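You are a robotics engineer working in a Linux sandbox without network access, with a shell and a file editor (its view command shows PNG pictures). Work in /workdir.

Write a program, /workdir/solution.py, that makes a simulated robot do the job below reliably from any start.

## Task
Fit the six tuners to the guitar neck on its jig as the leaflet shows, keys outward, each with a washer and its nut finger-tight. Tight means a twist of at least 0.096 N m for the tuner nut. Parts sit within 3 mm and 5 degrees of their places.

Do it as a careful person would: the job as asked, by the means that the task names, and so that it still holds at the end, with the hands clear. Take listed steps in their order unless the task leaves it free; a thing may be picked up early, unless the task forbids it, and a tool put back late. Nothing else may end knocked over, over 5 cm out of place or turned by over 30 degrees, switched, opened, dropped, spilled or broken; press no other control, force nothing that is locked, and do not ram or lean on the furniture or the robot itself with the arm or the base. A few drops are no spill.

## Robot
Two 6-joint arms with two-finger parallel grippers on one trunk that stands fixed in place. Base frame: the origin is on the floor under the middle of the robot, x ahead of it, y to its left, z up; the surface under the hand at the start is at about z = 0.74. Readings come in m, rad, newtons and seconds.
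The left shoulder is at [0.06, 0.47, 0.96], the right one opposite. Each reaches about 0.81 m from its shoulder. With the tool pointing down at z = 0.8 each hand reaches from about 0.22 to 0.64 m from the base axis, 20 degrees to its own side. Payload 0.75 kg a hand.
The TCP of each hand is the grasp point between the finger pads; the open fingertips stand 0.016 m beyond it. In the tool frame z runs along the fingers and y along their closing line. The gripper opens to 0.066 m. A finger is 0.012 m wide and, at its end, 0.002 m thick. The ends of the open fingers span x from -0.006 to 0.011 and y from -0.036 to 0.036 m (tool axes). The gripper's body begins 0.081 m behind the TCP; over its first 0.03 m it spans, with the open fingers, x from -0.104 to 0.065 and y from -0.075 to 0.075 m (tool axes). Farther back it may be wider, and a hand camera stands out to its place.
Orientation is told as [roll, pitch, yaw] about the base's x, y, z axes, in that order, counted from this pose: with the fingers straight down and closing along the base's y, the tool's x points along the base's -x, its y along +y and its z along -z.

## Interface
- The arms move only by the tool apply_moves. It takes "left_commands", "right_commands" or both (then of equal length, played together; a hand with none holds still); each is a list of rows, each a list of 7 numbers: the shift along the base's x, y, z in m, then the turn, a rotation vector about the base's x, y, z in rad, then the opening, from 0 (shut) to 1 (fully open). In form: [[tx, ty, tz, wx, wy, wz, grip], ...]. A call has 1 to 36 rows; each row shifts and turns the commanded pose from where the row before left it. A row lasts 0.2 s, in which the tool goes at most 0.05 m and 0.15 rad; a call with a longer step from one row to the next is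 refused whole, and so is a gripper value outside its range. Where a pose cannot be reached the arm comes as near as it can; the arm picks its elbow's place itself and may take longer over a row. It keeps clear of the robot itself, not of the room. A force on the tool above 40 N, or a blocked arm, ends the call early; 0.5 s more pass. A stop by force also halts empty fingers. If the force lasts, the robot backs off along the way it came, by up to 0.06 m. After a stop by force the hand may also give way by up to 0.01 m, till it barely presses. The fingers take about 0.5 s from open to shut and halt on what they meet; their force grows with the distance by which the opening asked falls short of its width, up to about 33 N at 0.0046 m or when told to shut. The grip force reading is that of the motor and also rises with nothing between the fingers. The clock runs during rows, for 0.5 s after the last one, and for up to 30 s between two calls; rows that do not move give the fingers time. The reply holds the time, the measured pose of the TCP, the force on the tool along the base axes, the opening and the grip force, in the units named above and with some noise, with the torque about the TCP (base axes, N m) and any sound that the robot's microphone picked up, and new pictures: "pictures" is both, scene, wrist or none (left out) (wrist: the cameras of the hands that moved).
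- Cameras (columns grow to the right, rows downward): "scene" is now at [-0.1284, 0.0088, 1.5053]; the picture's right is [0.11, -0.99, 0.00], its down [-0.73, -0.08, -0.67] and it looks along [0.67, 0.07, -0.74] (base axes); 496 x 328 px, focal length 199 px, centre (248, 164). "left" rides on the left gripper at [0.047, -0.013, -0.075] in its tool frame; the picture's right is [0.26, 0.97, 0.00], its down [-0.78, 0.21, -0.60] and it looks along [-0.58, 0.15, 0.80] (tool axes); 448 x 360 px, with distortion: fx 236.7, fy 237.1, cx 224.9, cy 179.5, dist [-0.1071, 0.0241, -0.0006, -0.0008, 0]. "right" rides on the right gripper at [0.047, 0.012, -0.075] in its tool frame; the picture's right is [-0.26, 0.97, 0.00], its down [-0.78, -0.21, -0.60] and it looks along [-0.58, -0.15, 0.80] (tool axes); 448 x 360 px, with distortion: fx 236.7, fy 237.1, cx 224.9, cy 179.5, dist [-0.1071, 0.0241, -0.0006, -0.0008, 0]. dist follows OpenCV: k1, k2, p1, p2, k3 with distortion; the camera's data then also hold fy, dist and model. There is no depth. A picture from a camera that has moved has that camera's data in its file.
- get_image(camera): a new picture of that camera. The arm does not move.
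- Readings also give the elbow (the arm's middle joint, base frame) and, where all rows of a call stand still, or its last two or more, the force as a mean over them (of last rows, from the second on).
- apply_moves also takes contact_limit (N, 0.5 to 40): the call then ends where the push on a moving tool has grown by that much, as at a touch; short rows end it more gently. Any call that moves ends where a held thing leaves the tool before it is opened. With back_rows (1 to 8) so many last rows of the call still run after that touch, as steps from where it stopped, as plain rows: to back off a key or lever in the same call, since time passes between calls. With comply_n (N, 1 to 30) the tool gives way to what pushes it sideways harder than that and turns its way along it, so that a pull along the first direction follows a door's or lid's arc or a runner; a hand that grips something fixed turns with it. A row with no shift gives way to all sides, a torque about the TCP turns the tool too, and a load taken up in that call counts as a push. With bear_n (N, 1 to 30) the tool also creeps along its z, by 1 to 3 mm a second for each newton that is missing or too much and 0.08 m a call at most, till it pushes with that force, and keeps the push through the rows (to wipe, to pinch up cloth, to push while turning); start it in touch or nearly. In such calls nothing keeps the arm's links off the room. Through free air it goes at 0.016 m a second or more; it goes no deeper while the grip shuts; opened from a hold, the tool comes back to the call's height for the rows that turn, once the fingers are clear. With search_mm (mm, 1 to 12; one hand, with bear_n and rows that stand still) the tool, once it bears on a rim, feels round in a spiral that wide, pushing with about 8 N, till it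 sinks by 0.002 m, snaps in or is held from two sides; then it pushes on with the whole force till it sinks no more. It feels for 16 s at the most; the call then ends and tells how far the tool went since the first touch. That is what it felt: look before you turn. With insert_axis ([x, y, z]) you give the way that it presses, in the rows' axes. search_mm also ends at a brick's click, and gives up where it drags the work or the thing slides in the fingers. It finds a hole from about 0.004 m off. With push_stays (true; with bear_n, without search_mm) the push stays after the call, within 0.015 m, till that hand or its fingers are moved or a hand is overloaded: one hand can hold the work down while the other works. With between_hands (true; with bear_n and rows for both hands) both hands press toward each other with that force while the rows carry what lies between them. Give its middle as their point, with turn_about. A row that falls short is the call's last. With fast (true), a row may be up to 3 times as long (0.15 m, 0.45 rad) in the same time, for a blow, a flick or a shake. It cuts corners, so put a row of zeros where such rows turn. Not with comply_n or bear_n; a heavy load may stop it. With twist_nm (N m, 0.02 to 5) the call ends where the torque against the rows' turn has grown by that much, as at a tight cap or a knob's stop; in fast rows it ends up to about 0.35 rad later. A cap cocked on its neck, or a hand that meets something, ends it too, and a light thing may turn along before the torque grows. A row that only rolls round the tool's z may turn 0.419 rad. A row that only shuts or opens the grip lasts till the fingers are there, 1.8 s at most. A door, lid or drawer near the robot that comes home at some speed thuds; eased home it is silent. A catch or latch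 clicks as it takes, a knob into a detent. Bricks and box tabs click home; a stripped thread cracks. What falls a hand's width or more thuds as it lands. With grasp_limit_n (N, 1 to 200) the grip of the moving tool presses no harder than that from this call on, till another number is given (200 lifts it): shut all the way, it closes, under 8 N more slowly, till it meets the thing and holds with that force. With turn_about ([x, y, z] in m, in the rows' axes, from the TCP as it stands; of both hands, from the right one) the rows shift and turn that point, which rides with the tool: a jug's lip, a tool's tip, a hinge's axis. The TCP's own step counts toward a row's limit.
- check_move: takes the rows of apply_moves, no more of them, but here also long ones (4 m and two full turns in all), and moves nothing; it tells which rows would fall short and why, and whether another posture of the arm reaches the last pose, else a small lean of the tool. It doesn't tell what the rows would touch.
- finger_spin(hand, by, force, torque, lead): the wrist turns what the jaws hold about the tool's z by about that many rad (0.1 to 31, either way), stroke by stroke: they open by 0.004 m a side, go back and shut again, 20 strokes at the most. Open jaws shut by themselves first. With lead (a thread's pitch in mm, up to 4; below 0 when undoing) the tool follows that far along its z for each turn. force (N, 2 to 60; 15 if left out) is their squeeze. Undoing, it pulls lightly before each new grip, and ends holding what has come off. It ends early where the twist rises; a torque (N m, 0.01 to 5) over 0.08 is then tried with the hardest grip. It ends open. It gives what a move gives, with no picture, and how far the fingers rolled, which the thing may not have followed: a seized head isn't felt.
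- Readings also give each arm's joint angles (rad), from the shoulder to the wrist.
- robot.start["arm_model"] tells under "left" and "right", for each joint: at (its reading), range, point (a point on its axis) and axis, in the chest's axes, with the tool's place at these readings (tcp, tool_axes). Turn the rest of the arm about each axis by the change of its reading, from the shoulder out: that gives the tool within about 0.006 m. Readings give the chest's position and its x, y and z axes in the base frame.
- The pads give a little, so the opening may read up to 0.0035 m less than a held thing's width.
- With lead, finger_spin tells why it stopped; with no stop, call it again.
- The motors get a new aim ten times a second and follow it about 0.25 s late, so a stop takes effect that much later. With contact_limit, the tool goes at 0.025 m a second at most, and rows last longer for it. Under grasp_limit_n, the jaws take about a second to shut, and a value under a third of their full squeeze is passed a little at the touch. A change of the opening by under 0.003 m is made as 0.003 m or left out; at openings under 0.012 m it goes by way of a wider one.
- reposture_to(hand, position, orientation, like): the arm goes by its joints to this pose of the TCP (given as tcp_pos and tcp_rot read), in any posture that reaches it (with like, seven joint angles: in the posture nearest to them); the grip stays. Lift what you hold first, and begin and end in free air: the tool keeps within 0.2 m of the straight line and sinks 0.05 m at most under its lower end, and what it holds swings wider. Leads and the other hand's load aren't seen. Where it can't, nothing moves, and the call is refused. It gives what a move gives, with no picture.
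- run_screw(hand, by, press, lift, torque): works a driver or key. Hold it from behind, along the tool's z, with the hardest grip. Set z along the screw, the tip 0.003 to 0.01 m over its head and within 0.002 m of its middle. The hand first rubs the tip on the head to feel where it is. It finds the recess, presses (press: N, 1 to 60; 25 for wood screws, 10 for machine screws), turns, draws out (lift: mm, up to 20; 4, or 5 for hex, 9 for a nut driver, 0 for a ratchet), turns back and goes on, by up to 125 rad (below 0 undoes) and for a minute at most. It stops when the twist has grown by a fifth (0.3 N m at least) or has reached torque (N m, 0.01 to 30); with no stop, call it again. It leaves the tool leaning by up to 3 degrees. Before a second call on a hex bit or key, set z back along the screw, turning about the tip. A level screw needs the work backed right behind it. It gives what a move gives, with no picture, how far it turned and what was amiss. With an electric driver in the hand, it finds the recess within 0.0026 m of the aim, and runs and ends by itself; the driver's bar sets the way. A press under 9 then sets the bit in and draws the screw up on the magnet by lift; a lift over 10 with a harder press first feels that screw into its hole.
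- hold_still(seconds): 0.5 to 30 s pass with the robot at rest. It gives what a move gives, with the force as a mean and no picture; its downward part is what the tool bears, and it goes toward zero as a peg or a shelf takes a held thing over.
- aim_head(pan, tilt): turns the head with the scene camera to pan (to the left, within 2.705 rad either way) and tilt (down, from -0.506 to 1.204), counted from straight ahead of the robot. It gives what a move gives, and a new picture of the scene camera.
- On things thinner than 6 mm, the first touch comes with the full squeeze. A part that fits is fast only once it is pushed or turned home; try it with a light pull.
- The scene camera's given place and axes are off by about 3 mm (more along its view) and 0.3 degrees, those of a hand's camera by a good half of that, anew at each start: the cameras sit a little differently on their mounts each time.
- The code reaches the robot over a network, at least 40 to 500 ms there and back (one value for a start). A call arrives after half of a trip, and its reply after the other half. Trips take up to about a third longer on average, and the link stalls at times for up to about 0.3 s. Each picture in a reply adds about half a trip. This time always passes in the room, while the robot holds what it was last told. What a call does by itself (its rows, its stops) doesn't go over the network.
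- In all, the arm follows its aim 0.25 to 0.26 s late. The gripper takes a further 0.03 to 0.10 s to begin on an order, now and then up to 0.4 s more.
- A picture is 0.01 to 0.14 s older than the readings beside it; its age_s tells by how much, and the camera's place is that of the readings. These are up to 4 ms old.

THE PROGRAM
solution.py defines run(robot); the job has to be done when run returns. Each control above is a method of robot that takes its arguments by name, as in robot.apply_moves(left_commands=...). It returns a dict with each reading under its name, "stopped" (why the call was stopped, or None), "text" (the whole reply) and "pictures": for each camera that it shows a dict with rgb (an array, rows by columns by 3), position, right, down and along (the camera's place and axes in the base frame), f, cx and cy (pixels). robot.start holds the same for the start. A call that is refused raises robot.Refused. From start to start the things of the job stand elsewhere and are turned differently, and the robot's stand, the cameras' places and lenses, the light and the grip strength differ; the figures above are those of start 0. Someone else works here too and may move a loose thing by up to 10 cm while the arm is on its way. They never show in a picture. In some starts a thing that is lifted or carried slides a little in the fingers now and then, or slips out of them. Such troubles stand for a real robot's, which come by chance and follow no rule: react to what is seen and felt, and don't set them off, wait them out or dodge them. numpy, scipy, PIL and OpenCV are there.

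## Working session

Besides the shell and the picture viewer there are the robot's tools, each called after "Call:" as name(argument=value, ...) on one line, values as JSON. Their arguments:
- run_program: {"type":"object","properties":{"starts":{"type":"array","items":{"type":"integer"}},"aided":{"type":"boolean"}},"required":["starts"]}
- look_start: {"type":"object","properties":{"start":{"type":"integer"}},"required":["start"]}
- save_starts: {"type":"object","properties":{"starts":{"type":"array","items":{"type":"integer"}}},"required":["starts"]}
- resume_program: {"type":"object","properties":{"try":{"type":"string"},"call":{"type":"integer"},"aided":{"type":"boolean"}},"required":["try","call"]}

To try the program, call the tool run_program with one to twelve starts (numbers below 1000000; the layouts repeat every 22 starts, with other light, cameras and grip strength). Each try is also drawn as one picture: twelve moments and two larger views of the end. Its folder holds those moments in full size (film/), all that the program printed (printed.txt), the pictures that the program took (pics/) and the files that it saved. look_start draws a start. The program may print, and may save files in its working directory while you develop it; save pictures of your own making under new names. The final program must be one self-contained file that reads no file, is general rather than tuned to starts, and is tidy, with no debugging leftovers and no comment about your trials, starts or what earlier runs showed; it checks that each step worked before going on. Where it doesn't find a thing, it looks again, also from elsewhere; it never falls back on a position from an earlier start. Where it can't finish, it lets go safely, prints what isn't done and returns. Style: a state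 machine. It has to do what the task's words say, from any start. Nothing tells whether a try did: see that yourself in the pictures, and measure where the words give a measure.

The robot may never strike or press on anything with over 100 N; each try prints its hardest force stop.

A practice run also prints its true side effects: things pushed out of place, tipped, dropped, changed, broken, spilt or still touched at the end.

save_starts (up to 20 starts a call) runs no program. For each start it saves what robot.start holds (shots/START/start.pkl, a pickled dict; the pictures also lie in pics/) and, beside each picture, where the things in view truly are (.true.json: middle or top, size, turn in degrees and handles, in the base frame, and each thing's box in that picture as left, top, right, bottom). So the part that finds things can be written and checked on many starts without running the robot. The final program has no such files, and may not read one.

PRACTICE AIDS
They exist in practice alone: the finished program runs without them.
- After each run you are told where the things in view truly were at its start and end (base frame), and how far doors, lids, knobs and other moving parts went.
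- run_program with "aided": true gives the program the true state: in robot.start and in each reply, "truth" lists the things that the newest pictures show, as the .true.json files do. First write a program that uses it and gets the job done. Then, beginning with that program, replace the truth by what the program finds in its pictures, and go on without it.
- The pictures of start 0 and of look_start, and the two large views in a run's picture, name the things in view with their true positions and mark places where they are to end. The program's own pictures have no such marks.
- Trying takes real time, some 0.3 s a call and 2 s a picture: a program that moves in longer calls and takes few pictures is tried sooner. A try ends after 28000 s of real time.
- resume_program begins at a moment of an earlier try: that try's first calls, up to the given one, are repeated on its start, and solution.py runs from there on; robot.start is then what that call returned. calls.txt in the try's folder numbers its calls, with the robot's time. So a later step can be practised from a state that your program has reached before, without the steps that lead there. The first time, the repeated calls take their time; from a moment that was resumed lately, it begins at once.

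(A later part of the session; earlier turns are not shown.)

```bash
cd /workdir/dev && wc -l src/*.py && cat src/00_base.py src/05_gripper.py src/10_hand.py
```

```text
  164 src/00_base.py
   47 src/05_gripper.py
  237 src/10_hand.py
  188 src/20_view.py
  102 src/30_fingers_plate.py
  110 src/40_tuner.py
   29 src/45_neck.py
   73 src/50_board.py
   43 src/60_room.py
  187 src/70_job.py
  267 src/71_tuners.py
  109 src/72_neck.py
  115 src/74_rings.py
  118 src/76_nuts.py
    9 src/80_recover.py
    0 src/90_run.py
 1798 total
"""Fit six tuners, washers and nuts to a guitar neck on its jig."""

import cv2
import numpy as np
from scipy.ndimage import map_coordinates
from scipy.optimize import least_squares
from scipy.spatial import ConvexHull
from scipy.spatial.transform import Rotation

MM = 0.001
DEG = np.pi / 180
UP = np.array([0.0, 0.0, 1.0])
TABLE = 0.74


class Trouble(Exception):
    """A step could not be carried out."""


class Lost(Trouble):
    """The part is no longer between the fingers."""


# ---------------------------------------------------------------- geometry

def norm(v, axis=None):
    return np.linalg.norm(v, axis=axis)


def unit(v):
    return v / np.maximum(np.linalg.norm(v, axis=-1, keepdims=True), 1e-12)


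def wrap(angle, period=2 * np.pi):
    return (angle + period / 2) % period - period / 2


def rot_z(a):
    c, s = np.cos(a), np.sin(a)
    return np.array([[c, -s, 0], [s, c, 0], [0, 0, 1.0]])


def rot_y(a):
    c, s = np.cos(a), np.sin(a)
    return np.array([[c, 0, s], [0, 1.0, 0], [-s, 0, c]])


def rot(vector):
    return cv2.Rodrigues(np.asarray(vector, float))[0]


def rotvec(matrix):
    return Rotation.from_matrix(matrix).as_rotvec()


def frame(R=np.eye(3), p=(0, 0, 0)):
    T = np.eye(4)
    T[:3, :3], T[:3, 3] = R, p
    return T


def flat(p, yaw=0.0):
    return frame(rot_z(yaw), p)


def inverse(T):
    return frame(T[:3, :3].T, -T[:3, :3].T @ T[:3, 3])


def place(T, points):
    return np.asarray(points, float) @ T[:3, :3].T + T[:3, 3]


def moved(T, shift):
    T = T.copy()
    T[..., :3, 3] += shift
    return T


def raised(T, height):
    return moved(T, UP * height)


def turned(T, R, about):
    return frame(R @ T[:3, :3], about + R @ (T[:3, 3] - about))


def yaw_of(T):
    return np.arctan2(T[1, 0], T[0, 0])


def heading(T):
    """A tool pose's yaw, whatever its lean."""
    return np.arctan2(-T[0, 1], T[1, 1])


def tilt_of(T):
    return np.arccos(np.clip(T[2, 2], -1, 1))


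def angle_between(A, B):
    return norm(rotvec(A[:3, :3] @ B[:3, :3].T))


def between(start, goal, step=0.02):
    """Poses along the straight line from start to goal, the start left out."""
    shift, turn = goal[:3, 3] - start[:3, 3], rotvec(goal[:3, :3] @ start[:3, :3].T)
    count = int(max(norm(shift) / step, norm(turn) / 0.1) + 0.99)
    return [frame(rot(turn * k) @ start[:3, :3], start[:3, 3] + shift * k) for k in np.arange(1, count + 1) / max(count, 1)]


def attitude(yaw, lean):
    """Tool axes; a positive lean turns the hand camera towards looking straight down."""
    return rot_z(yaw) @ rot_y(np.pi + lean)


def tool_at(point, R, held=(0, 0, 0)):
    """The tool pose with axes R that puts the tool-frame point `held` at `point`."""
    return frame(R, np.asarray(point) - R @ np.asarray(held, float))


def rectangle(x0, x1, y0, y1):
    return np.array([[x0, y0], [x1, y0], [x1, y1], [x0, y1]])


def circle(centre, radius, count):
    """Points, tangents and outward normals round a level circle."""
    angles = np.arange(count) * 2 * np.pi / count
    normals = np.c_[np.cos(angles), np.sin(angles), np.zeros(count)]
    return np.asarray(centre) + normals * radius, np.cross(UP, normals), normals


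def polygon(corners, z, spacing, trim=0.12):
    """Points, tangents and outward normals along an anticlockwise polygon at the level z."""
    corners = np.c_[np.asarray(corners, float), np.full(len(corners), z)]
    points, tangents = [], []
    for a, b in zip(corners, np.roll(corners, -1, 0)):
        ks = np.linspace(trim, 1 - trim, max(int(norm(b - a) / spacing), 2))[:, None]
        points.append(a + (b - a) * ks)
        tangents.append(np.tile(unit(b - a), (len(ks), 1)))
    tangents = np.vstack(tangents)
    return np.vstack(points), tangents, np.cross(tangents, UP)


def joined(parts):
    return [np.vstack(column) for column in zip(*parts)]


def prism(corners, z0, z1):
    return np.array([[x, y, z] for x, y in np.asarray(corners)[:, :2] for z in (z0, z1)])


def cylinder(radius, z0, z1):
    return prism(circle((0, 0, 0), radius, 12)[0], z0, z1)


def lattice(xs, ys, zs):
    return np.stack(np.meshgrid(xs, ys, zs, indexing="ij"), -1).reshape(-1, 3)


def steps(low, high, step):
    return np.linspace(low, high, int(np.ceil((high - low) / step)) + 1)


# ---------------------------------------------------------------- the gripper's shape (tool frame)

TIP_X, TIP_Z = (-0.0025, 0.0094), 0.0152
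PAD = np.array([0.0034, 0, 0.0092])
FULL_OPENING, FULL_GRIP = 0.066, 200
HAND_BODY = [prism(rectangle(-0.035, 0.035, -0.080, 0.080), -0.2, -0.060),
             prism(rectangle(0.030, 0.067, -0.040, 0.040), -0.105, -0.075),
             prism(rectangle(-0.110, -0.030, -0.040, 0.040), -0.145, -0.092)]


def tips_at(point, yaw, lean):
    """The tool pose with the pads either side of the upright through the point, and the fingers' lowest corner level with it."""
    return tool_at(point + UP * 0.006 * (np.cos(lean) + abs(np.sin(lean))), attitude(yaw, lean), PAD)


def finger_hull(side, opening):
    half = opening / 2
    corners = []
    for back, low, high, thick in ((0, 0, 0, 0.003), (0.02, -0.0072, 0.0035, 0.0115), (0.045, -0.0165, 0.011, 0.024),
                                   (0.066, -0.0245, 0.019, 0.045)):
        corners += [[x, side * (half + y), TIP_Z - back]
                    for x in (TIP_X[0] + low, TIP_X[1] + high) for y in (0.109 * back, thick)]
    return np.array(corners)


class Shape:
    """The gripper at one opening, as convex solids."""

    def __init__(self, opening):
        solids = [finger_hull(-1, opening), finger_hull(1, opening), *HAND_BODY]
        self.corners = np.vstack(solids)
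        self.faces = [np.unique(ConvexHull(solid).equations.round(6), axis=0) for solid in solids]

    def lowest(self, T):
        return place(T, self.corners)[:, 2].min()

    def clearance(self, T, points):
        """The least gap to the table and to the given points; negative where they overlap."""
        local = place(inverse(T), points)
        local = local[(np.abs(local - [-0.02, 0, -0.09]) < [0.105, 0.095, 0.125]).all(1)]
        gaps = [(local @ faces[:, :3].T + faces[:, 3]).max(1).min(initial=0.015) for faces in self.faces]
        return min(self.lowest(T) - TABLE, *gaps)


OPEN_HAND = Shape(FULL_OPENING)


# ---------------------------------------------------------------- arms

UPPER_ARM, FOREARM, WRIST_TO_TCP = 0.30594, 0.300, 0.1997
CREEP = 0.07
STIFFNESS = np.array([43, 265, 227, 10.4, 37.1, 10.4])
STAND_FRONT, STAND_TOP = 0.167, 0.824
LEAFLET_SIZE, LEAFLET_SLOPE = (0.21, 0.265), 0.45
CLEAR_LEVEL = TABLE + 0.075


class Hand:
    """One arm: its kinematics, its calibration and moves that allow for joint friction.

    `joints` are the angles as the motors read them; poses are true ones, with the calibration
    applied. `slack` is how far each joint's aim is ahead of the joint.
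    """

    def __init__(self, robot, name):
        self.robot, self.name = robot, name
        start = robot.start
        self.shoulder = np.add(start["arm_model"][name]["point"][1], start["chest position"])
        self.offsets, self.shift, self.tip = np.zeros(6), np.zeros(3), np.zeros(3)
        self.slack = np.zeros(6)
        self.grip = 1.0
        self.leaflet = None
        self.note(start)
        self.given_mount = inverse(self.forward(self.joints)) @ camera_pose(start["pictures"][name])
        self.mount = self.given_mount

    def forward(self, q):
        upper = rot_z(q[0]) @ rot_y(q[1])
        fore = upper @ rot_y(q[2])
        R = fore @ rot_z(q[3]) @ rot_y(q[4]) @ rot_z(q[5])
        return frame(R, self.shoulder + UPPER_ARM * upper[:, 2] + FOREARM * fore[:, 2] + WRIST_TO_TCP * R[:, 2])

    def backward(self, T):
        """The joint angles for a pose, or for each of a stack of poses."""
        x, y, z = np.moveaxis(T[..., :3, 3] - WRIST_TO_TCP * T[..., :3, 2] - self.shoulder, -1, 0)
        elbow = np.arccos(np.clip((x * x + y * y + z * z - UPPER_ARM ** 2 - FOREARM ** 2) / (2 * UPPER_ARM * FOREARM), -1, 1))
        waist = np.arctan2(y, x)
        lift = np.arctan2(np.hypot(x, y), z) - np.arctan2(FOREARM * np.sin(elbow), UPPER_ARM + FOREARM * np.cos(elbow))
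        fore = Rotation.from_euler("ZY", np.stack([waist, lift + elbow], -1).reshape(-1, 2)).inv().as_matrix()
        M = fore.reshape(T[..., :3, :3].shape) @ T[..., :3, :3]
        return np.stack([waist, lift, elbow, np.arctan2(M[..., 1, 2], M[..., 0, 2]), np.arccos(np.clip(M[..., 2, 2], -1, 1)),
                         np.arctan2(M[..., 2, 1], -M[..., 2, 0])], -1)

    def jacobian(self, q):
        upper = rot_z(q[0]) @ rot_y(q[1])
        fore = upper @ rot_y(q[2])
        T = self.forward(q)
        elbow = self.shoulder + UPPER_ARM * upper[:, 2]
        wrist = elbow + FOREARM * fore[:, 2]
        axes = np.array([UP, upper[:, 1], upper[:, 1], fore[:, 2], (fore @ rot_z(q[3]))[:, 1], T[:3, 2]])
        arms = T[:3, 3] - np.array([self.shoulder, self.shoulder, elbow, wrist, wrist, wrist])
        return np.vstack([np.cross(axes, arms).T, axes.T])

    def pose_at(self, q):
        return moved(self.forward(q + self.offsets), self.shift) @ flat(self.tip)

    def joints_for(self, T):
        return self.backward(moved(T @ flat(-self.tip), -self.shift)) - self.offsets

    @property
    def pose(self):
        return self.pose_at(self.joints)

    def margin(self, T):
        """How far (roughly in rad) a pose, or each of a stack, lies inside the arm's range."""
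        waist, lift, elbow, twist, bend, roll = np.moveaxis(self.joints_for(T), -1, 0)
        span = UPPER_ARM * np.sin(lift) + FOREARM * np.sin(lift + elbow)
        return np.min([elbow - 0.42, (1.4 - lift) * 2, (span - 0.2) * 8, 2.95 - np.abs(roll), 1.9 - np.abs(twist),
                       bend - 0.24, 2.05 - bend, 1.0 - waist * np.sign(self.shoulder[1])], axis=0)

    def friction(self, q):
        return np.array([6.3, 6.0 + 9.5 * np.sin(max(q[1], 0)), 8.3, 2.2, 2.2, 5.2]) * 0.001

    def aim_for(self, q, slack):
        """The commanded pose that holds the joints at q against gravity."""
        span = UPPER_ARM * np.sin(q[1]) + FOREARM * np.sin(q[1] + q[2])
        return self.forward(q + slack + [0, -0.045 * span, 0, 0, 0, 0])

    def note(self, reply):
        R = Rotation.from_euler("xyz", reply[self.name + "_tcp_rot"]).as_matrix() @ rot_y(np.pi)
        self.joints = self.backward(frame(R, reply[self.name + "_tcp_pos"]))
        self.opening = reply[self.name + "_opening"]
        self.reply = reply
        return reply

    def send(self, rows, **options):
        rows = np.array(rows, float)
        rows[:, :6] = np.diff(np.round(np.cumsum(rows[:, :6], 0), 4), axis=0, prepend=0)
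        for first in range(0, len(rows), 36):
            chunk = rows[first:first + 36].tolist()
            reply = self.note(self.robot.apply_moves(**{self.name + "_commands": chunk}, **options))
            if reply["stopped"]:
                self.slack = np.zeros(6)
                if "left the tool" in reply["stopped"]:
                    raise Lost("a part slipped out of the fingers")
                if "torque grew" not in reply["stopped"]:
                    raise Trouble("the hand met something")
                break
        return reply

    def rows_through(self, poses, pace=1.0, since=None):
        """Rows that take the tool through the poses, with each joint's friction taken up ahead.

        While something holds the tool back, the rows must go on from the pose last asked for, `since`.
        """
        q, rows = self.joints if since is None else self.joints_for(since), []
        aim = self.aim_for(q, self.slack)
        for T in poses:
            target = self.joints_for(T)
            limit = self.friction(target) * 0.9
            self.slack = np.clip(self.slack + 6 * (target - q), -limit, limit)
            new = self.aim_for(target, self.slack)
            shift, turn = new[:3, 3] - aim[:3, 3], rotvec(new[:3, :3] @ aim[:3, :3].T)
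            parts = int(max(norm(shift) / (0.045 * pace), norm(turn) / (0.145 * pace))) + 1
            rows += [[*shift / parts, *turn / parts, self.grip]] * parts
            q, aim = target, new
        return rows

    def follow(self, poses, pace=1.0, since=None, **options):
        return self.send(self.rows_through(poses, pace, since), **options)

    def go(self, goal, step=0.02, **options):
        """Go to the goal in a straight line."""
        return self.follow(between(self.pose, goal, step) or [goal], **options)

    def allows(self, T):
        """Whether the robot would let the tool go from here to the pose."""
        aim, new = self.aim_for(self.joints, self.slack), self.aim_for(self.joints_for(T), 0)
        row = [*(new - aim)[:3, 3], *rotvec(new[:3, :3] @ aim[:3, :3].T), self.grip]
        return "short" not in self.robot.check_move(**{self.name + "_commands": [np.round(row, 4).tolist()]})["text"]

    def swing(self, start, goal):
        """Poses from start to goal: the wrist goes straight and the hand's joints turn evenly."""
        a, b = self.joints_for(start), self.joints_for(goal)
        wrists = [T[:3, 3] - WRIST_TO_TCP * T[:3, 2] for T in (start, goal)]
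        count = int(max(norm(goal[:3, 3] - start[:3, 3]) / 0.035, (norm((b - a)[3:]) + abs(b[0] - a[0])) / 0.125)) + 1
        poses = []
        for k in np.arange(1, count + 1) / count:
            T = self.pose_at(a + (b - a) * k)
            T[:3, 3] = wrists[0] + (wrists[1] - wrists[0]) * k + WRIST_TO_TCP * T[:3, 2]
            T[2, 3] = start[2, 3] + (goal[2, 3] - start[2, 3]) * k
            poses.append(T)
        return poses

    def keep_off(self, T, height):
        """The pose lifted over the height and over the robot's stand, and drawn back from the leaflet."""
        T = raised(T, max(height - OPEN_HAND.lowest(T), 0))
        if self.leaflet is not None:
            x, y, z = place(inverse(self.leaflet) @ T, OPEN_HAND.corners).T
            depth = (x - LEAFLET_SLOPE * z + 0.02)[(np.abs(y) < LEAFLET_SIZE[0] + 0.03) & (z < LEAFLET_SIZE[1] + 0.03)]
            T = moved(T, -self.leaflet[:3, 0] * depth.max(initial=0))
        x, _, z = place(T, OPEN_HAND.corners).T
        return raised(T, (STAND_TOP + 0.02 - z[x < STAND_FRONT + 0.02]).max(initial=0))

    def travel(self, goal, height=CLEAR_LEVEL, **options):
        """Rise until the gripper is over the height, cross over and come down on the goal."""
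        here = self.pose
        top, over = self.keep_off(here, height), self.keep_off(goal, height)
        poses = between(here, top) + [self.keep_off(T, height) for T in self.swing(top, over)] + between(over, goal, 0.012)
        return self.follow(poses, **options)

    def point_jacobian(self, held):
        J = self.jacobian(self.joints)
        return J[:3] + np.cross(J[3:].T, self.pose[:3, :3] @ held).T

    def give(self, held):
        """The matrix that turns a force on the tool-frame point into how far the soft joints let it yield."""
        J = self.point_jacobian(held)
        return J / STIFFNESS @ J.T

    def nudge(self, shift, held=(0, 0, 0), **options):
        """One small straight step, sized so that the tool-frame point `held` moves by `shift` in spite of friction."""
        q, to_point = self.joints, self.point_jacobian(held)
        to_joints, limit = np.linalg.inv(self.jacobian(q))[:, :3], self.friction(q) * 0.92

        def motion(step):
            lead = self.slack + to_joints @ step
            return lead - np.clip(lead, -limit, limit) * (1 - CREEP)

        step = np.array(shift, float)
        for _ in range(80):
            step += 0.6 * (shift - to_point @ motion(step))
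        step = np.round(step * min(1, 0.03 / max(norm(step), 1e-9)), 4)
        lead, expected = self.slack + to_joints @ step, motion(step)
        reply = self.send([[*step, 0, 0, 0, self.grip]], **options)
        if not reply["stopped"]:
            self.slack = np.clip(lead - 0.65 * expected - 0.35 * (self.joints - q), -limit, limit)
        return reply

    def press(self, force, held, way):
        """Aim so far beyond the tool-frame point that, going its way, it pushes on what it meets with about this force."""
        q, J, to_joints = self.joints, self.point_jacobian(held), np.linalg.inv(self.jacobian(self.joints))[:, :3]
        friction = self.friction(q) * 0.92 * np.clip(to_joints @ way * 10, -1, 1)
        step = np.round(self.give(held) @ force + J @ (friction - self.slack), 4)
        parts = int(norm(step) / 0.012) + 1
        self.send([[*step / parts, 0, 0, 0, self.grip]] * parts)
        self.slack = self.slack + to_joints @ step - (self.joints - q)

    def error(self, goal, held):
        return place(goal, held) - place(self.pose, held)

    def settle(self, goal, held=(0, 0, 0), across=0.4 * MM, height=0.8 * MM, angle=0.7 * DEG, tries=14):
        """Bring the tool-frame point `held` to where the goal pose has it."""
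        for _ in range(3):
            if angle_between(goal, self.pose) > angle:
                self.go(goal)
        for _ in range(tries):
            e = self.error(goal, held)
            if norm(e[:2]) < across and abs(e[2]) < height:
                return True
            if abs(e[2]) < height / 2:
                e[2] = 0
            self.nudge(e * 0.9, held)
        return False

    def straddle(self, goal, width, tolerance):
        """Settle with the jaws narrowed round a part. Moving them shakes the joints, so the place is checked after that."""
        for k in range(8):
            self.settle(goal, PAD, across=0.5 * MM, height=0.7 * MM, angle=1.5 * DEG if k == 0 else np.pi, tries=8)
            self.set_opening(width + (0.0045, 0.008)[k % 2])
            if (np.abs(self.error(goal, PAD) @ rot_z(heading(goal))) < tolerance).all():
                break

    def set_opening(self, width, **options):
        self.grip = float(np.clip(width / FULL_OPENING, 0, 1))
        return self.send([[0, 0, 0, 0, 0, 0, self.grip]], **options)

    def look(self):
        """A picture from the hand camera, with the camera's calibrated pose."""
        picture = self.robot.get_image(camera=self.name)["pictures"][self.name]
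        self.joints = self.backward(camera_pose(picture) @ inverse(self.given_mount))
        return View(picture, self)
```

```bash
cd /workdir/dev && cat src/70_job.py src/71_tuners.py
```

```text
# ---------------------------------------------------------------- the job

SURVEY_SPOTS = [(0.3, -0.32), (0.5, -0.4), (0.65, -0.2), (0.28, -0.12), (0.61, -0.03), (0.42, 0.05), (0.58, 0.15), (0.68, -0.38),
                (0.68, -0.08), (0.24, -0.42), (0.22, -0.22), (0.22, -0.03), (0.42, -0.25), (0.42, -0.1), (0.55, -0.12),
                (0.42, -0.52), (0.6, -0.52), (0.42, 0.22), (0.55, 0.05), (0.3, 0.12)]

TUNER_LEANS, TUNER_AZIMUTHS, _ = np.vstack([lattice([0, 12, 22, 30, 38, 45, -12, -24, -36, -44], range(0, 360, 10), [0]),
                                            lattice([-51, -55, -59], range(0, 360, 3), [0])]).T
TUNER_GRIPS = np.array([tool_at(UP * (0.025 if lean > -40 else 0.029), attitude(azimuth * DEG, lean * DEG),
                                PINCH + UP * (0 if lean > -40 else 0.003)) for lean, azimuth in zip(TUNER_LEANS, TUNER_AZIMUTHS)])
CARRYING_COST = 0.6 * (TUNER_LEANS / 45) ** 2
SEATING_COST = (CARRYING_COST + np.where(TUNER_LEANS < -24, np.inf, 1.2 * (TUNER_LEANS / 45) ** 2)
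                + np.interp(np.abs(wrap(TUNER_AZIMUTHS, 360)), [0, 40, 70, 100, 135, 160], [4, 2.5, 0.6, 0, 0, 0.4]))
REGRIP_COST = 2.0
TIP_IN, DRAG_FORCE, DRAG_WEIGHT, SWAY_FORCE = 5 * DEG, 1.3, 1.3, 0.8


NECK_GRIPS = [tool_at([0, NECK_BALANCE, 0.003 + 0.024 * np.sin(tilt * DEG) * 0.4], rot_y(tilt * DEG) @ attitude(yaw * DEG, lean * DEG), [0, 0, 0.006])
              for tilt in (0, 8, 15, 22) for lean, yaw in ((0, -90), (0, 90), (-15, -90), (-30, -90))]
NECK_OPENING = 0.06

RING_GRIP = 10
STROKE_OPENING, STROKE_GRIP, SNUG_TWIST, TIGHT_TWIST = 0.03, 23, 0.1, 0.16
LOWEST_TIPS = WASHER_TOP + 0.0019
FLAT = 60 * DEG


class Job:
    """A state machine: each state is a method that does one step, checks it and returns the next state."""

    def __init__(self, robot):
        self.robot = robot
        self.left, self.right = self.hands = [Hand(robot, name) for name in ("left", "right")]
        self.room = Room()
        self.hand = self.held = None
        self.setbacks, self.failed_grips = 0, []

    def next_step(self):
        room = self.room
        if len(room.seated) < 6:
            return self.choose_tuner
        if not room.neck_on:
            return self.check_tuners
        if len(room.tight) < len(room.nuts):
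            return self.plan_strokes
        if len(room.tight) < 6:
            return self.choose_ring
        return self.finish

    def finish(self):
        for hand in self.hands:
            self.park(hand)

    # ------------------------------------------------------------ looking

    def park(self, hand):
        spot = frame(attitude(0, 0), hand.shoulder + [0.24, 0.05 * np.sign(hand.shoulder[1]), 0])
        if norm(hand.pose[:3, 3] - spot[:3, 3]) > 0.03:
            hand.travel(spot, 0.87)

    def take(self, hand):
        """Have the table to this hand alone."""
        self.park(self.left if hand is self.right else self.right)
        return hand

    def overview(self, pan=0.0):
        for hand in self.hands:
            self.park(hand)
        return View(self.robot.aim_head(pan=pan, tilt=0.9)["pictures"]["scene"])

    def viewpoints(self, hand, target, distance, aside=0):
        """Free poses from which the hand's camera has the target in the middle or aside by some degrees, each with a cost."""
        ray = rot_y(aside * DEG) @ hand.mount[:3, 2]
        poses = np.array([tool_at(target, attitude(yaw * DEG, lean * DEG), hand.mount[:3, 3] + ray * distance)
                          for yaw in range(0, 360, 12) for lean in (37, 25, 12, 0, -12, -24)])
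        obstacles = self.room.obstacles()
        poses = poses[hand.margin(poses) > 0.1]
        poses = [T for T in poses if OPEN_HAND.clearance(T, obstacles) > 0.012]
        return [(np.arccos(-T[2, :3] @ ray) + 0.08 * abs(hand.joints_for(T)[5] - hand.joints[5]) + 0.01 * aside
                 + 0.3 * (hand is self.left), hand, T) for T in poses]

    def look_at(self, target, distance, hands=None, alone=True, asides=(0,)):
        """A hand picture of the target, from as nearly above as an arm can get."""
        for further in (1, 1.3, 1.7):
            choices = [choice for hand in hands or self.hands for aside in asides
                       for choice in self.viewpoints(hand, target, distance * further, aside)]
            if choices:
                _, hand, T = min(choices, key=lambda choice: choice[0])
                if alone:
                    self.take(hand)
                hand.grip = 1.0
                hand.travel(T)
                return hand.look()
        raise Trouble("no camera gets a view of the place")

    def relocate(self, guess, locate, distance, in_scene, hands=None):
        """A view and a fit of a thing, which may have been moved since it was last seen."""
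        for _ in range(4):
            view = self.look_at(guess[:3, 3], distance, hands)
            fit = locate(view, guess)
            trace("relocate", round(fit.share, 2), (fit.pose[:3, 3] - guess[:3, 3]) * 1e3, wrap(yaw_of(fit.pose) - yaw_of(guess)) / DEG)
            if fit.share > 0.5 and apart(fit.pose, guess) < 0.035:
                return view, fit.pose
            guess = level(fit.pose, guess[2, 3]) if fit.share > 0.5 else in_scene(self.overview(), guess)[0]
        raise Trouble("the neck or the peg board is no longer to be found")

    def sight_board(self):
        view, pose = self.relocate(self.room.board, locate_board, 0.2, spot_board)
        self.room.board = level(pose, BOARD_TOP)
        return view

    def sight_loose_neck(self):
        view, pose = self.relocate(self.room.neck, locate_neck, 0.2, spot_neck, [self.right])
        self.room.neck = level(pose, TABLE + HEAD_THICKNESS)
        return view

    # ------------------------------------------------------------ getting ready

    def find_things(self):
        room = self.room
        for pan in (0.0, 0.2, -0.2):
            scene = self.overview(pan)
            room.plate, plate = PLATE_PATTERN.search(scene, is_red(scene) * 100.0, flat([0.48, 0, PLATE_TOP]),
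                                                     np.array([0.2, 0.3]), (-5, 0, 5))
            room.leaflet, leaflet = find_leaflet(scene, room.plate)
            scene.hide(place(room.plate, JIG_POINTS))
            room.neck, neck = spot_neck(scene, flat([0.33, 0, TABLE + HEAD_THICKNESS]))
            room.board, board = spot_board(scene, flat([0.5, -0.2, BOARD_TOP]))
            trace("scores", plate, leaflet, neck, board)
            if min(plate, leaflet, neck, board) > 0.3:
                for hand in self.hands:
                    hand.leaflet = room.leaflet
                return self.calibrate_arms
        raise Trouble("the jig, the neck or the peg board was not found")

    def calibrate_arms(self):
        sightings = {}
        for hand in self.hands:
            self.take(hand)
            poses = []
            for distance in (0.187, 0.24, 0.3):
                if len(poses) < 20:
                    poses += [T for _, _, T in self.viewpoints(hand, self.room.plate[:3, 3], distance) if T[2, 3] > 0.81]
            chosen = [max(poses, key=lambda T: hand.joints_for(T)[5])]
            while len(chosen) < 6:
                chosen.append(max(poses, key=lambda T: min(angle_between(T, S) + 3 * norm(T[:3, 2] - S[:3, 2]) for S in chosen)))
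            views, sightings[hand] = [], []
            for T in sorted(chosen, key=lambda T: hand.joints_for(T)[5]):
                hand.travel(T)
                views.append(hand.look())
                fit = locate_plate(views[-1], self.room.plate)
                if fit.share > 0.5:
                    sightings[hand].append((hand.joints, inverse(views[-1].pose) @ fit.pose))
            hand.mount, share = fit_mount(hand, views)
            trace(hand.name, len(sightings[hand]), "fingers", share)
        self.room.plate, misfit = calibrate(sightings, self.room.plate)
        trace("plate", self.room.plate[:3, 3] * 1e3, yaw_of(self.room.plate) / DEG, misfit)
        return self.survey

    def note_tuners(self, view):
        """Add the loose tuners that the picture shows to the list, or put their poses right."""
        room = self.room
        for fit in find_tuners(view):
            T = level(fit.pose, TABLE)
            if min(apart(T, room.seat(k)) for k in range(6)) > 0.03:
                room.loose_tuners = [S for S in room.loose_tuners if apart(S, T) > 0.018] + [T]

    def survey(self):
        room = self.room
        view = self.sight_board()
        room.board = brass_end_ahead(view, room.board)
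        self.note_tuners(view)
        self.note_tuners(self.sight_loose_neck())
        trace("board", room.board[:3, 3] * 1e3, yaw_of(room.board) / DEG, "neck", room.neck[:3, 3] * 1e3, yaw_of(room.neck) / DEG)
        return self.search_tuners

    def search_tuners(self):
        room = self.room
        for spot in SURVEY_SPOTS:
            if len(room.loose_tuners) + len(room.seated) >= 6:
                break
            self.note_tuners(self.look_at(np.array([*spot, TABLE]), 0.22))
        trace([(*(T[:2, 3] * 1e3).round(), round(yaw_of(T) / DEG)) for T in room.loose_tuners])
        if not room.loose_tuners:
            raise Trouble("no more tuners were found")
        return self.choose_tuner

    # ------------------------------------------------------------ tuners into the pockets

    def efforts(self, part, grips, opening=None):
        """For each hand and grip, how awkward it is at the part's pose; with an opening, also whether it is free."""
        poses = part @ grips
        margins = np.array([np.minimum(hand.margin(poses), hand.margin(raised(poses, 0.06))) for hand in self.hands])
        costs = np.where(margins > 0.01, 0.15 / (0.05 + np.abs(margins)), np.inf)
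        if opening:
            shape, obstacles = Shape(opening), self.room.obstacles(apart_from=part)
            obstacles = obstacles[norm(obstacles - part[:3, 3], 1) < 0.26]
            for k in np.flatnonzero(np.isfinite(costs).any(0)):
                gap = shape.clearance(poses[k], obstacles)
                costs[:, k] += np.interp(gap, [0.002, 0.006], [1, 0]) if gap > 0.002 else np.inf
        return costs

    def free_spots(self, tuner):
        """Poses on the bare table, amid the things that are known to stand on it, where this tuner could be set down."""
        room = self.room
        known = np.array([T[:2, 3] for T in (room.plate, room.neck, room.board, *room.loose_tuners)] + room.used_spots)
        faces = ConvexHull(known).equations
        obstacles = room.obstacles(apart_from=tuner)[::3, :2]
        spots = [*lattice(steps(0.24, 0.72, 0.03), steps(-0.5, 0.2, 0.03), [0])[:, :2], tuner[:2, 3]]
        spots = [p for p in spots if (faces[:, :2] @ p + faces[:, 2]).max() < 0.01 and norm(obstacles - p, 1).min() > 0.05]
        return [flat([*p, TABLE], yaw) for p in spots for yaw in np.arange(0, 360, 30) * DEG + p.sum() * 50]

    def farthest_seat(self, done):
        return max(set(range(6)) - set(done), key=lambda k: norm(self.room.seat(k)[:3, 3] - self.right.shoulder))

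    def seating_costs(self):
        """How awkward each hand and grip is at the pocket; grips that failed there count as worse."""
        costs = self.efforts(self.room.seat(self.seat), TUNER_GRIPS, 0.024) + SEATING_COST
        for seat, hand, grip in self.failed_grips:
            if seat == self.seat:
                costs[self.hands.index(hand)] += [0.5 * (angle_between(G, grip) < 25 * DEG) for G in TUNER_GRIPS]
        return costs

    def detours(self, tuner, pick, seating):
        """Plans that set the tuner down where a grip that suits the pocket will do, or at least nearer to the arm."""
        def by_way_of(spot, opening=None):
            there = self.efforts(spot, TUNER_GRIPS, opening)
            onward = min((there + CARRYING_COST + seating).min(), 20 + 30 * norm(spot[:3, 3] - self.right.shoulder))
            return pick + there, REGRIP_COST + onward + 2 * apart(spot, tuner), tuner, spot

        rough = sorted(map(by_way_of, self.free_spots(tuner)), key=lambda plan: plan[0].min() + plan[1])
        return [by_way_of(plan[3], 0.032) for plan in rough[:24:3]]

    def adopt(self, plans):
        """Take the best of the plans: (costs by hand and grip, further cost, the tuner, where to set it down if at all)."""
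        costs, _, self.tuner, self.spot = min(plans, key=lambda plan: plan[0].min() + plan[1])
        if not np.isfinite(costs.min()):
            raise Trouble("no tuner can be reached")
        hand, grip = np.unravel_index(costs.argmin(), costs.shape)
        self.hand, self.grip = self.hands[hand], TUNER_GRIPS[grip]
        trace("plan", self.hand.name, self.tuner[:2, 3] * 1e3, "lean", TUNER_LEANS[grip], "az", TUNER_AZIMUTHS[grip], "cost", round(costs.min(), 2), "seat", self.seat, "spot", None if self.spot is None else self.spot[:2, 3] * 1e3)

    def choose_tuner(self):
        """Choose a tuner and a grip that puts it into the next pocket, or else a place from which that can be done."""
        room = self.room
        if not room.loose_tuners:
            return self.search_tuners
        self.seat = self.farthest_seat(room.seated)
        seating = self.seating_costs()
        picks = [self.efforts(T, TUNER_GRIPS, 0.032) + CARRYING_COST for T in room.loose_tuners]
        plans = [(pick + seating, 0, T, None) for pick, T in zip(picks, room.loose_tuners)]
        if min(plan[0].min() for plan in plans) > seating.min() + REGRIP_COST:
            for pick, T in zip(picks, room.loose_tuners):
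                plans += self.detours(T, pick, seating)
        self.adopt(plans)
        return self.pick_tuner

    def forget(self, tuner):
        self.room.used_spots.append(tuner[:2, 3])
        self.room.loose_tuners = [T for T in self.room.loose_tuners if apart(T, tuner) > 0.018]

    def pick_tuner(self):
        room, hand, planned = self.room, self.hand, self.tuner
        view = self.look_at(place(planned, [0.012, 0, 0.01]), 0.17, [hand], asides=(0, 22))
        self.forget(planned)
        self.note_tuners(view)
        tuner = min(room.loose_tuners, key=lambda T: apart(T, planned), default=None)
        if tuner is None or apart(tuner, planned) > 0.012 or angle_between(tuner, planned) > 10 * DEG:
            trace("tuner not at its place")
            return self.search_tuners
        hand.grip = 0.03 / FULL_OPENING
        hand.travel(raised(tuner @ self.grip, 0.03))
        good_view = (tuner @ self.grip @ hand.mount)[2, 2] < -0.4
        if good_view:
            fit = Fit(hand.look(), whole_tuner_outline, tuner, spread(3, 0.3, 0.1, 5))
            trace("near", fit.count, round(fit.share, 2), (fit.pose[:3, 3] - tuner[:3, 3]) * 1e3)
            if fit.share < 0.45:
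                return self.choose_tuner
            tuner = level(fit.pose, TABLE)
        self.forget(tuner)
        if not self.grip_tuner(tuner):
            return self.search_tuners
        if good_view:
            tuner = Fit(hand.look(), whole_tuner_outline, tuner, spread(2, 0.1, 0.5, 2), (4, 2.5, 1.5, 1.5)).pose
        self.hold(tuner, 0.003)
        self.tuner = level(tuner, TABLE)
        return self.seat_tuner if self.spot is None else self.set_tuner_down

    def grip_tuner(self, tuner):
        """Come down round the bush and shut the jaws; tells whether they hold it."""
        hand = self.hand
        hand.go(tuner @ self.grip, 0.008)
        hand.settle(tuner @ self.grip, PINCH)
        hand.set_opening(0, grasp_limit_n=FULL_GRIP)
        if 0.0045 < hand.opening < 0.0105:
            return True
        trace("bad grip", hand.opening)
        self.let_go(hand, 0.03)
        return False

    def hold(self, part, least_opening):
        self.held, self.least_opening = inverse(self.hand.pose) @ part, least_opening

    def let_go(self, hand, opening, rise=0.03):
        self.held = None
        hand.set_opening(opening)
        hand.go(raised(hand.pose, rise), 0.01)

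    def carry(self, goal, height):
        self.hand.travel(goal, height)
        self.check_grip()

    def check_grip(self):
        if self.hand.opening < self.least_opening:
            raise Lost("a part slipped out of the fingers")

    def set_tuner_down(self):
        hand = self.hand
        goal = self.spot @ inverse(self.held)
        self.carry(raised(goal, 0.008), CLEAR_LEVEL + 0.02)
        hand.settle(raised(goal, 0.004), self.held[:3, 3], across=3 * MM, height=1.5 * MM, angle=2 * DEG)
        self.lower(goal, -1.0 * MM, 5)
        self.check_grip()
        self.room.loose_tuners.append(level(hand.pose @ self.held, TABLE))
        self.let_go(hand, 0.026)
        return self.choose_tuner

    def lower(self, goal, depth, most, step=1.5 * MM):
        """Take the held part down in small steps until it is at the depth over its goal; gives the height reached."""
        for _ in range(most):
            error = self.hand.error(goal, self.held[:3, 3])
            if -error[2] < depth:
                break
            self.hand.nudge(np.r_[0.7 * error[:2], -step], self.held[:3, 3])
        return -self.hand.error(goal, self.held[:3, 3])[2]

    def seat_tuner(self):
        """Tip the tuner towards the pocket's corner that is nearest to the shoulder, and line it up by a picture of both."""
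        room, hand = self.room, self.hand
        rim = raised(room.seat(self.seat), POCKET_DEPTH)
        self.inward = unit((hand.shoulder - rim[:3, 3]) * [1, 1, 0])
        tipped = rim @ frame(rot(np.cross(UP, np.sign(self.inward @ rim[:3, :3])) * TIP_IN))
        hover = UP * 0.010 - self.inward * 0.013
        self.carry(moved(tipped @ inverse(self.held), hover), CLEAR_LEVEL + 0.02)
        for turn in range(5):
            view = hand.look()
            if turn == 0:
                guesses = [hand.pose @ self.held @ flat((0, 0, 0), yaw * DEG) for yaw in (0, -8, 8)]
                fit = best_fit(view, whole_tuner_outline, guesses, spread(0.5, 0.2, 0.4, 2.5))
                trace("in hand", fit.count, round(fit.share, 2), (inverse(guesses[0]) @ fit.pose)[:3, 3] * 1e3, rotvec((inverse(guesses[0]) @ fit.pose)[:3, :3]) / DEG)
                if fit.share > 0.55 and fit.count > 35:
                    self.held = inverse(hand.pose) @ fit.pose
            self.goal = self.see_plate(view) @ inverse(room.plate) @ tipped @ inverse(self.held)
            twist = rotvec(self.goal[:3, :3] @ hand.pose[:3, :3].T)
            if abs(twist[2]) < 0.7 * DEG and norm(twist[:2]) < 1.3 * DEG:
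                break
            hand.go(moved(self.goal, hover))
            self.check_grip()
        return self.slide_tuner

    def see_plate(self, view):
        return Fit(view, plate_outline, self.room.plate, spread(1, 1, 0.1, 0.1), (4, 3, 2, 1.5)).pose

    def slide_tuner(self):
        """Dip the low corner into the pocket and draw it gently along the rim until both walls hold it."""
        hand, foot, inward = self.hand, self.held[:3, 3], self.inward
        side, way = np.cross(UP, inward), inward - UP
        hand.settle(moved(self.goal, UP * 0.009 - inward * 0.013), foot, across=1.5 * MM, height=1.5 * MM, angle=np.pi)
        self.log('start')
        for _ in range(2):
            hand.nudge(way * 2 * MM + 0.7 * side * (side @ hand.error(self.goal, foot)), foot)
            self.log('pre')
        offsets = []
        for sway, strength in ((0, 0.6), (0, 1), *[(1, 1), (-1, 1)] * 5):
            hand.press((inward * DRAG_FORCE - UP * self.par[0]) * strength + side * sway * SWAY_FORCE, foot, way + side * sway)
            self.log('push')
            offsets.append(-hand.error(self.goal, foot))
            if offsets[-1] @ inward > 0.006 or abs(offsets[-1] @ side) > 0.014:
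                self.log('end')
                return self.withdraw_tuner
            if len(offsets) > 3 and norm((offsets[-1] - offsets[-2])[:2]) < 1.3 * MM and offsets[-1] @ inward > -0.004:
                break
        return self.right_tuner

    def right_tuner(self):
        """Press the tuner down into the corner and set it upright there."""
        hand, foot = self.hand, self.held[:3, 3]
        hand.press(self.inward * 0.6 - UP * (1.5 if self.par[1] else 3), foot, -UP * self.par[1])
        self.log('sink')
        push = hand.give(foot) @ (self.inward * 0.5 - UP * 2.5)
        upright = flat(place(hand.pose, foot), yaw_of(self.room.seat(self.seat))) @ inverse(self.held)
        hand.follow([moved(T, push) for T in between(hand.pose, upright, 0.0008)])
        self.log('upright')
        depth = hand.error(self.goal, foot)[2]
        hand.follow([moved(upright, -hand.error(upright, foot))], since=moved(upright, push))
        self.log('end')
        self.check_grip()
        trace("sunk %.1f" % (depth * 1e3))
        if depth < 1.5 * MM:
            return self.withdraw_tuner
        self.let_go(hand, 0.024)
        return self.check_tuner

    def withdraw_tuner(self):
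        """A tuner that didn't go in has turned in the fingers, so it is set down and gripped afresh."""
        self.hand.go(raised(self.hand.pose, 0.014), 0.005)
        self.failed_grips.append((self.seat, self.hand, self.grip))
        self.spot = self.tuner
        return self.set_tuner_down

    def seat_in(self, view, index):
        return self.see_plate(view) @ inverse(self.room.plate) @ self.room.seat(index)

    def check_tuner(self):
        """Look at the tuner aslant and from above."""
        room, hand = self.room, self.hand
        room.seated.append(self.seat)
        hand.set_opening(0.045)
        views = [hand.look(), self.look_at(place(room.seat(self.seat), UP * 0.02), 0.14, [hand])]
        trace("truth", [(t['tilt'], t['foot_top_z']) for t in truths(self.robot, 'tuner') if apart(flat(t['centre']), room.seat(self.seat) @ flat([0.0145, 0, 0])) < 0.02])
        if all([sits_flat(view, self.seat_in(view, self.seat)) for view in views]):
            return self.next_step
        self.failed_grips.append((self.seat, hand, self.grip))
        return self.take_tuner_out

    def check_tuners(self):
        """Make sure that no tuner has been disturbed before the neck goes on."""
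        view = self.look_at(self.room.plate[:3, 3], 0.18)
        for self.seat in range(6):
            if not sits_flat(view, self.seat_in(view, self.seat)):
                near = self.look_at(place(self.room.seat(self.seat), UP * 0.02), 0.14)
                if not sits_flat(near, self.seat_in(near, self.seat)):
                    return self.take_tuner_out
        return self.find_neck

    def take_tuner_out(self):
        """Grip a tuner that stands askew in its pocket, to set it down on the table."""
        room = self.room
        view = self.look_at(place(room.seat(self.seat), UP * 0.02), 0.14)
        seat = self.seat_in(view, self.seat)
        shift, likeness = find_post(view, seat, 0.011)
        room.seated.remove(self.seat)
        trace("post", shift * 1e3, likeness)
        tuner = moved(seat, shift * 0.58 + UP * 0.002)
        self.adopt(self.detours(tuner, self.efforts(tuner, TUNER_GRIPS, 0.028) + 3 * CARRYING_COST, self.seating_costs()))
        hand = self.take(self.hand)
        hand.grip = 0.026 / FULL_OPENING
        hand.travel(raised(tuner @ self.grip, 0.03))
        if not self.grip_tuner(tuner):
            return self.search_tuners
        self.hold(tuner, 0.003)
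        hand.go(raised(hand.pose, 0.014), 0.005)
        return self.set_tuner_down
```

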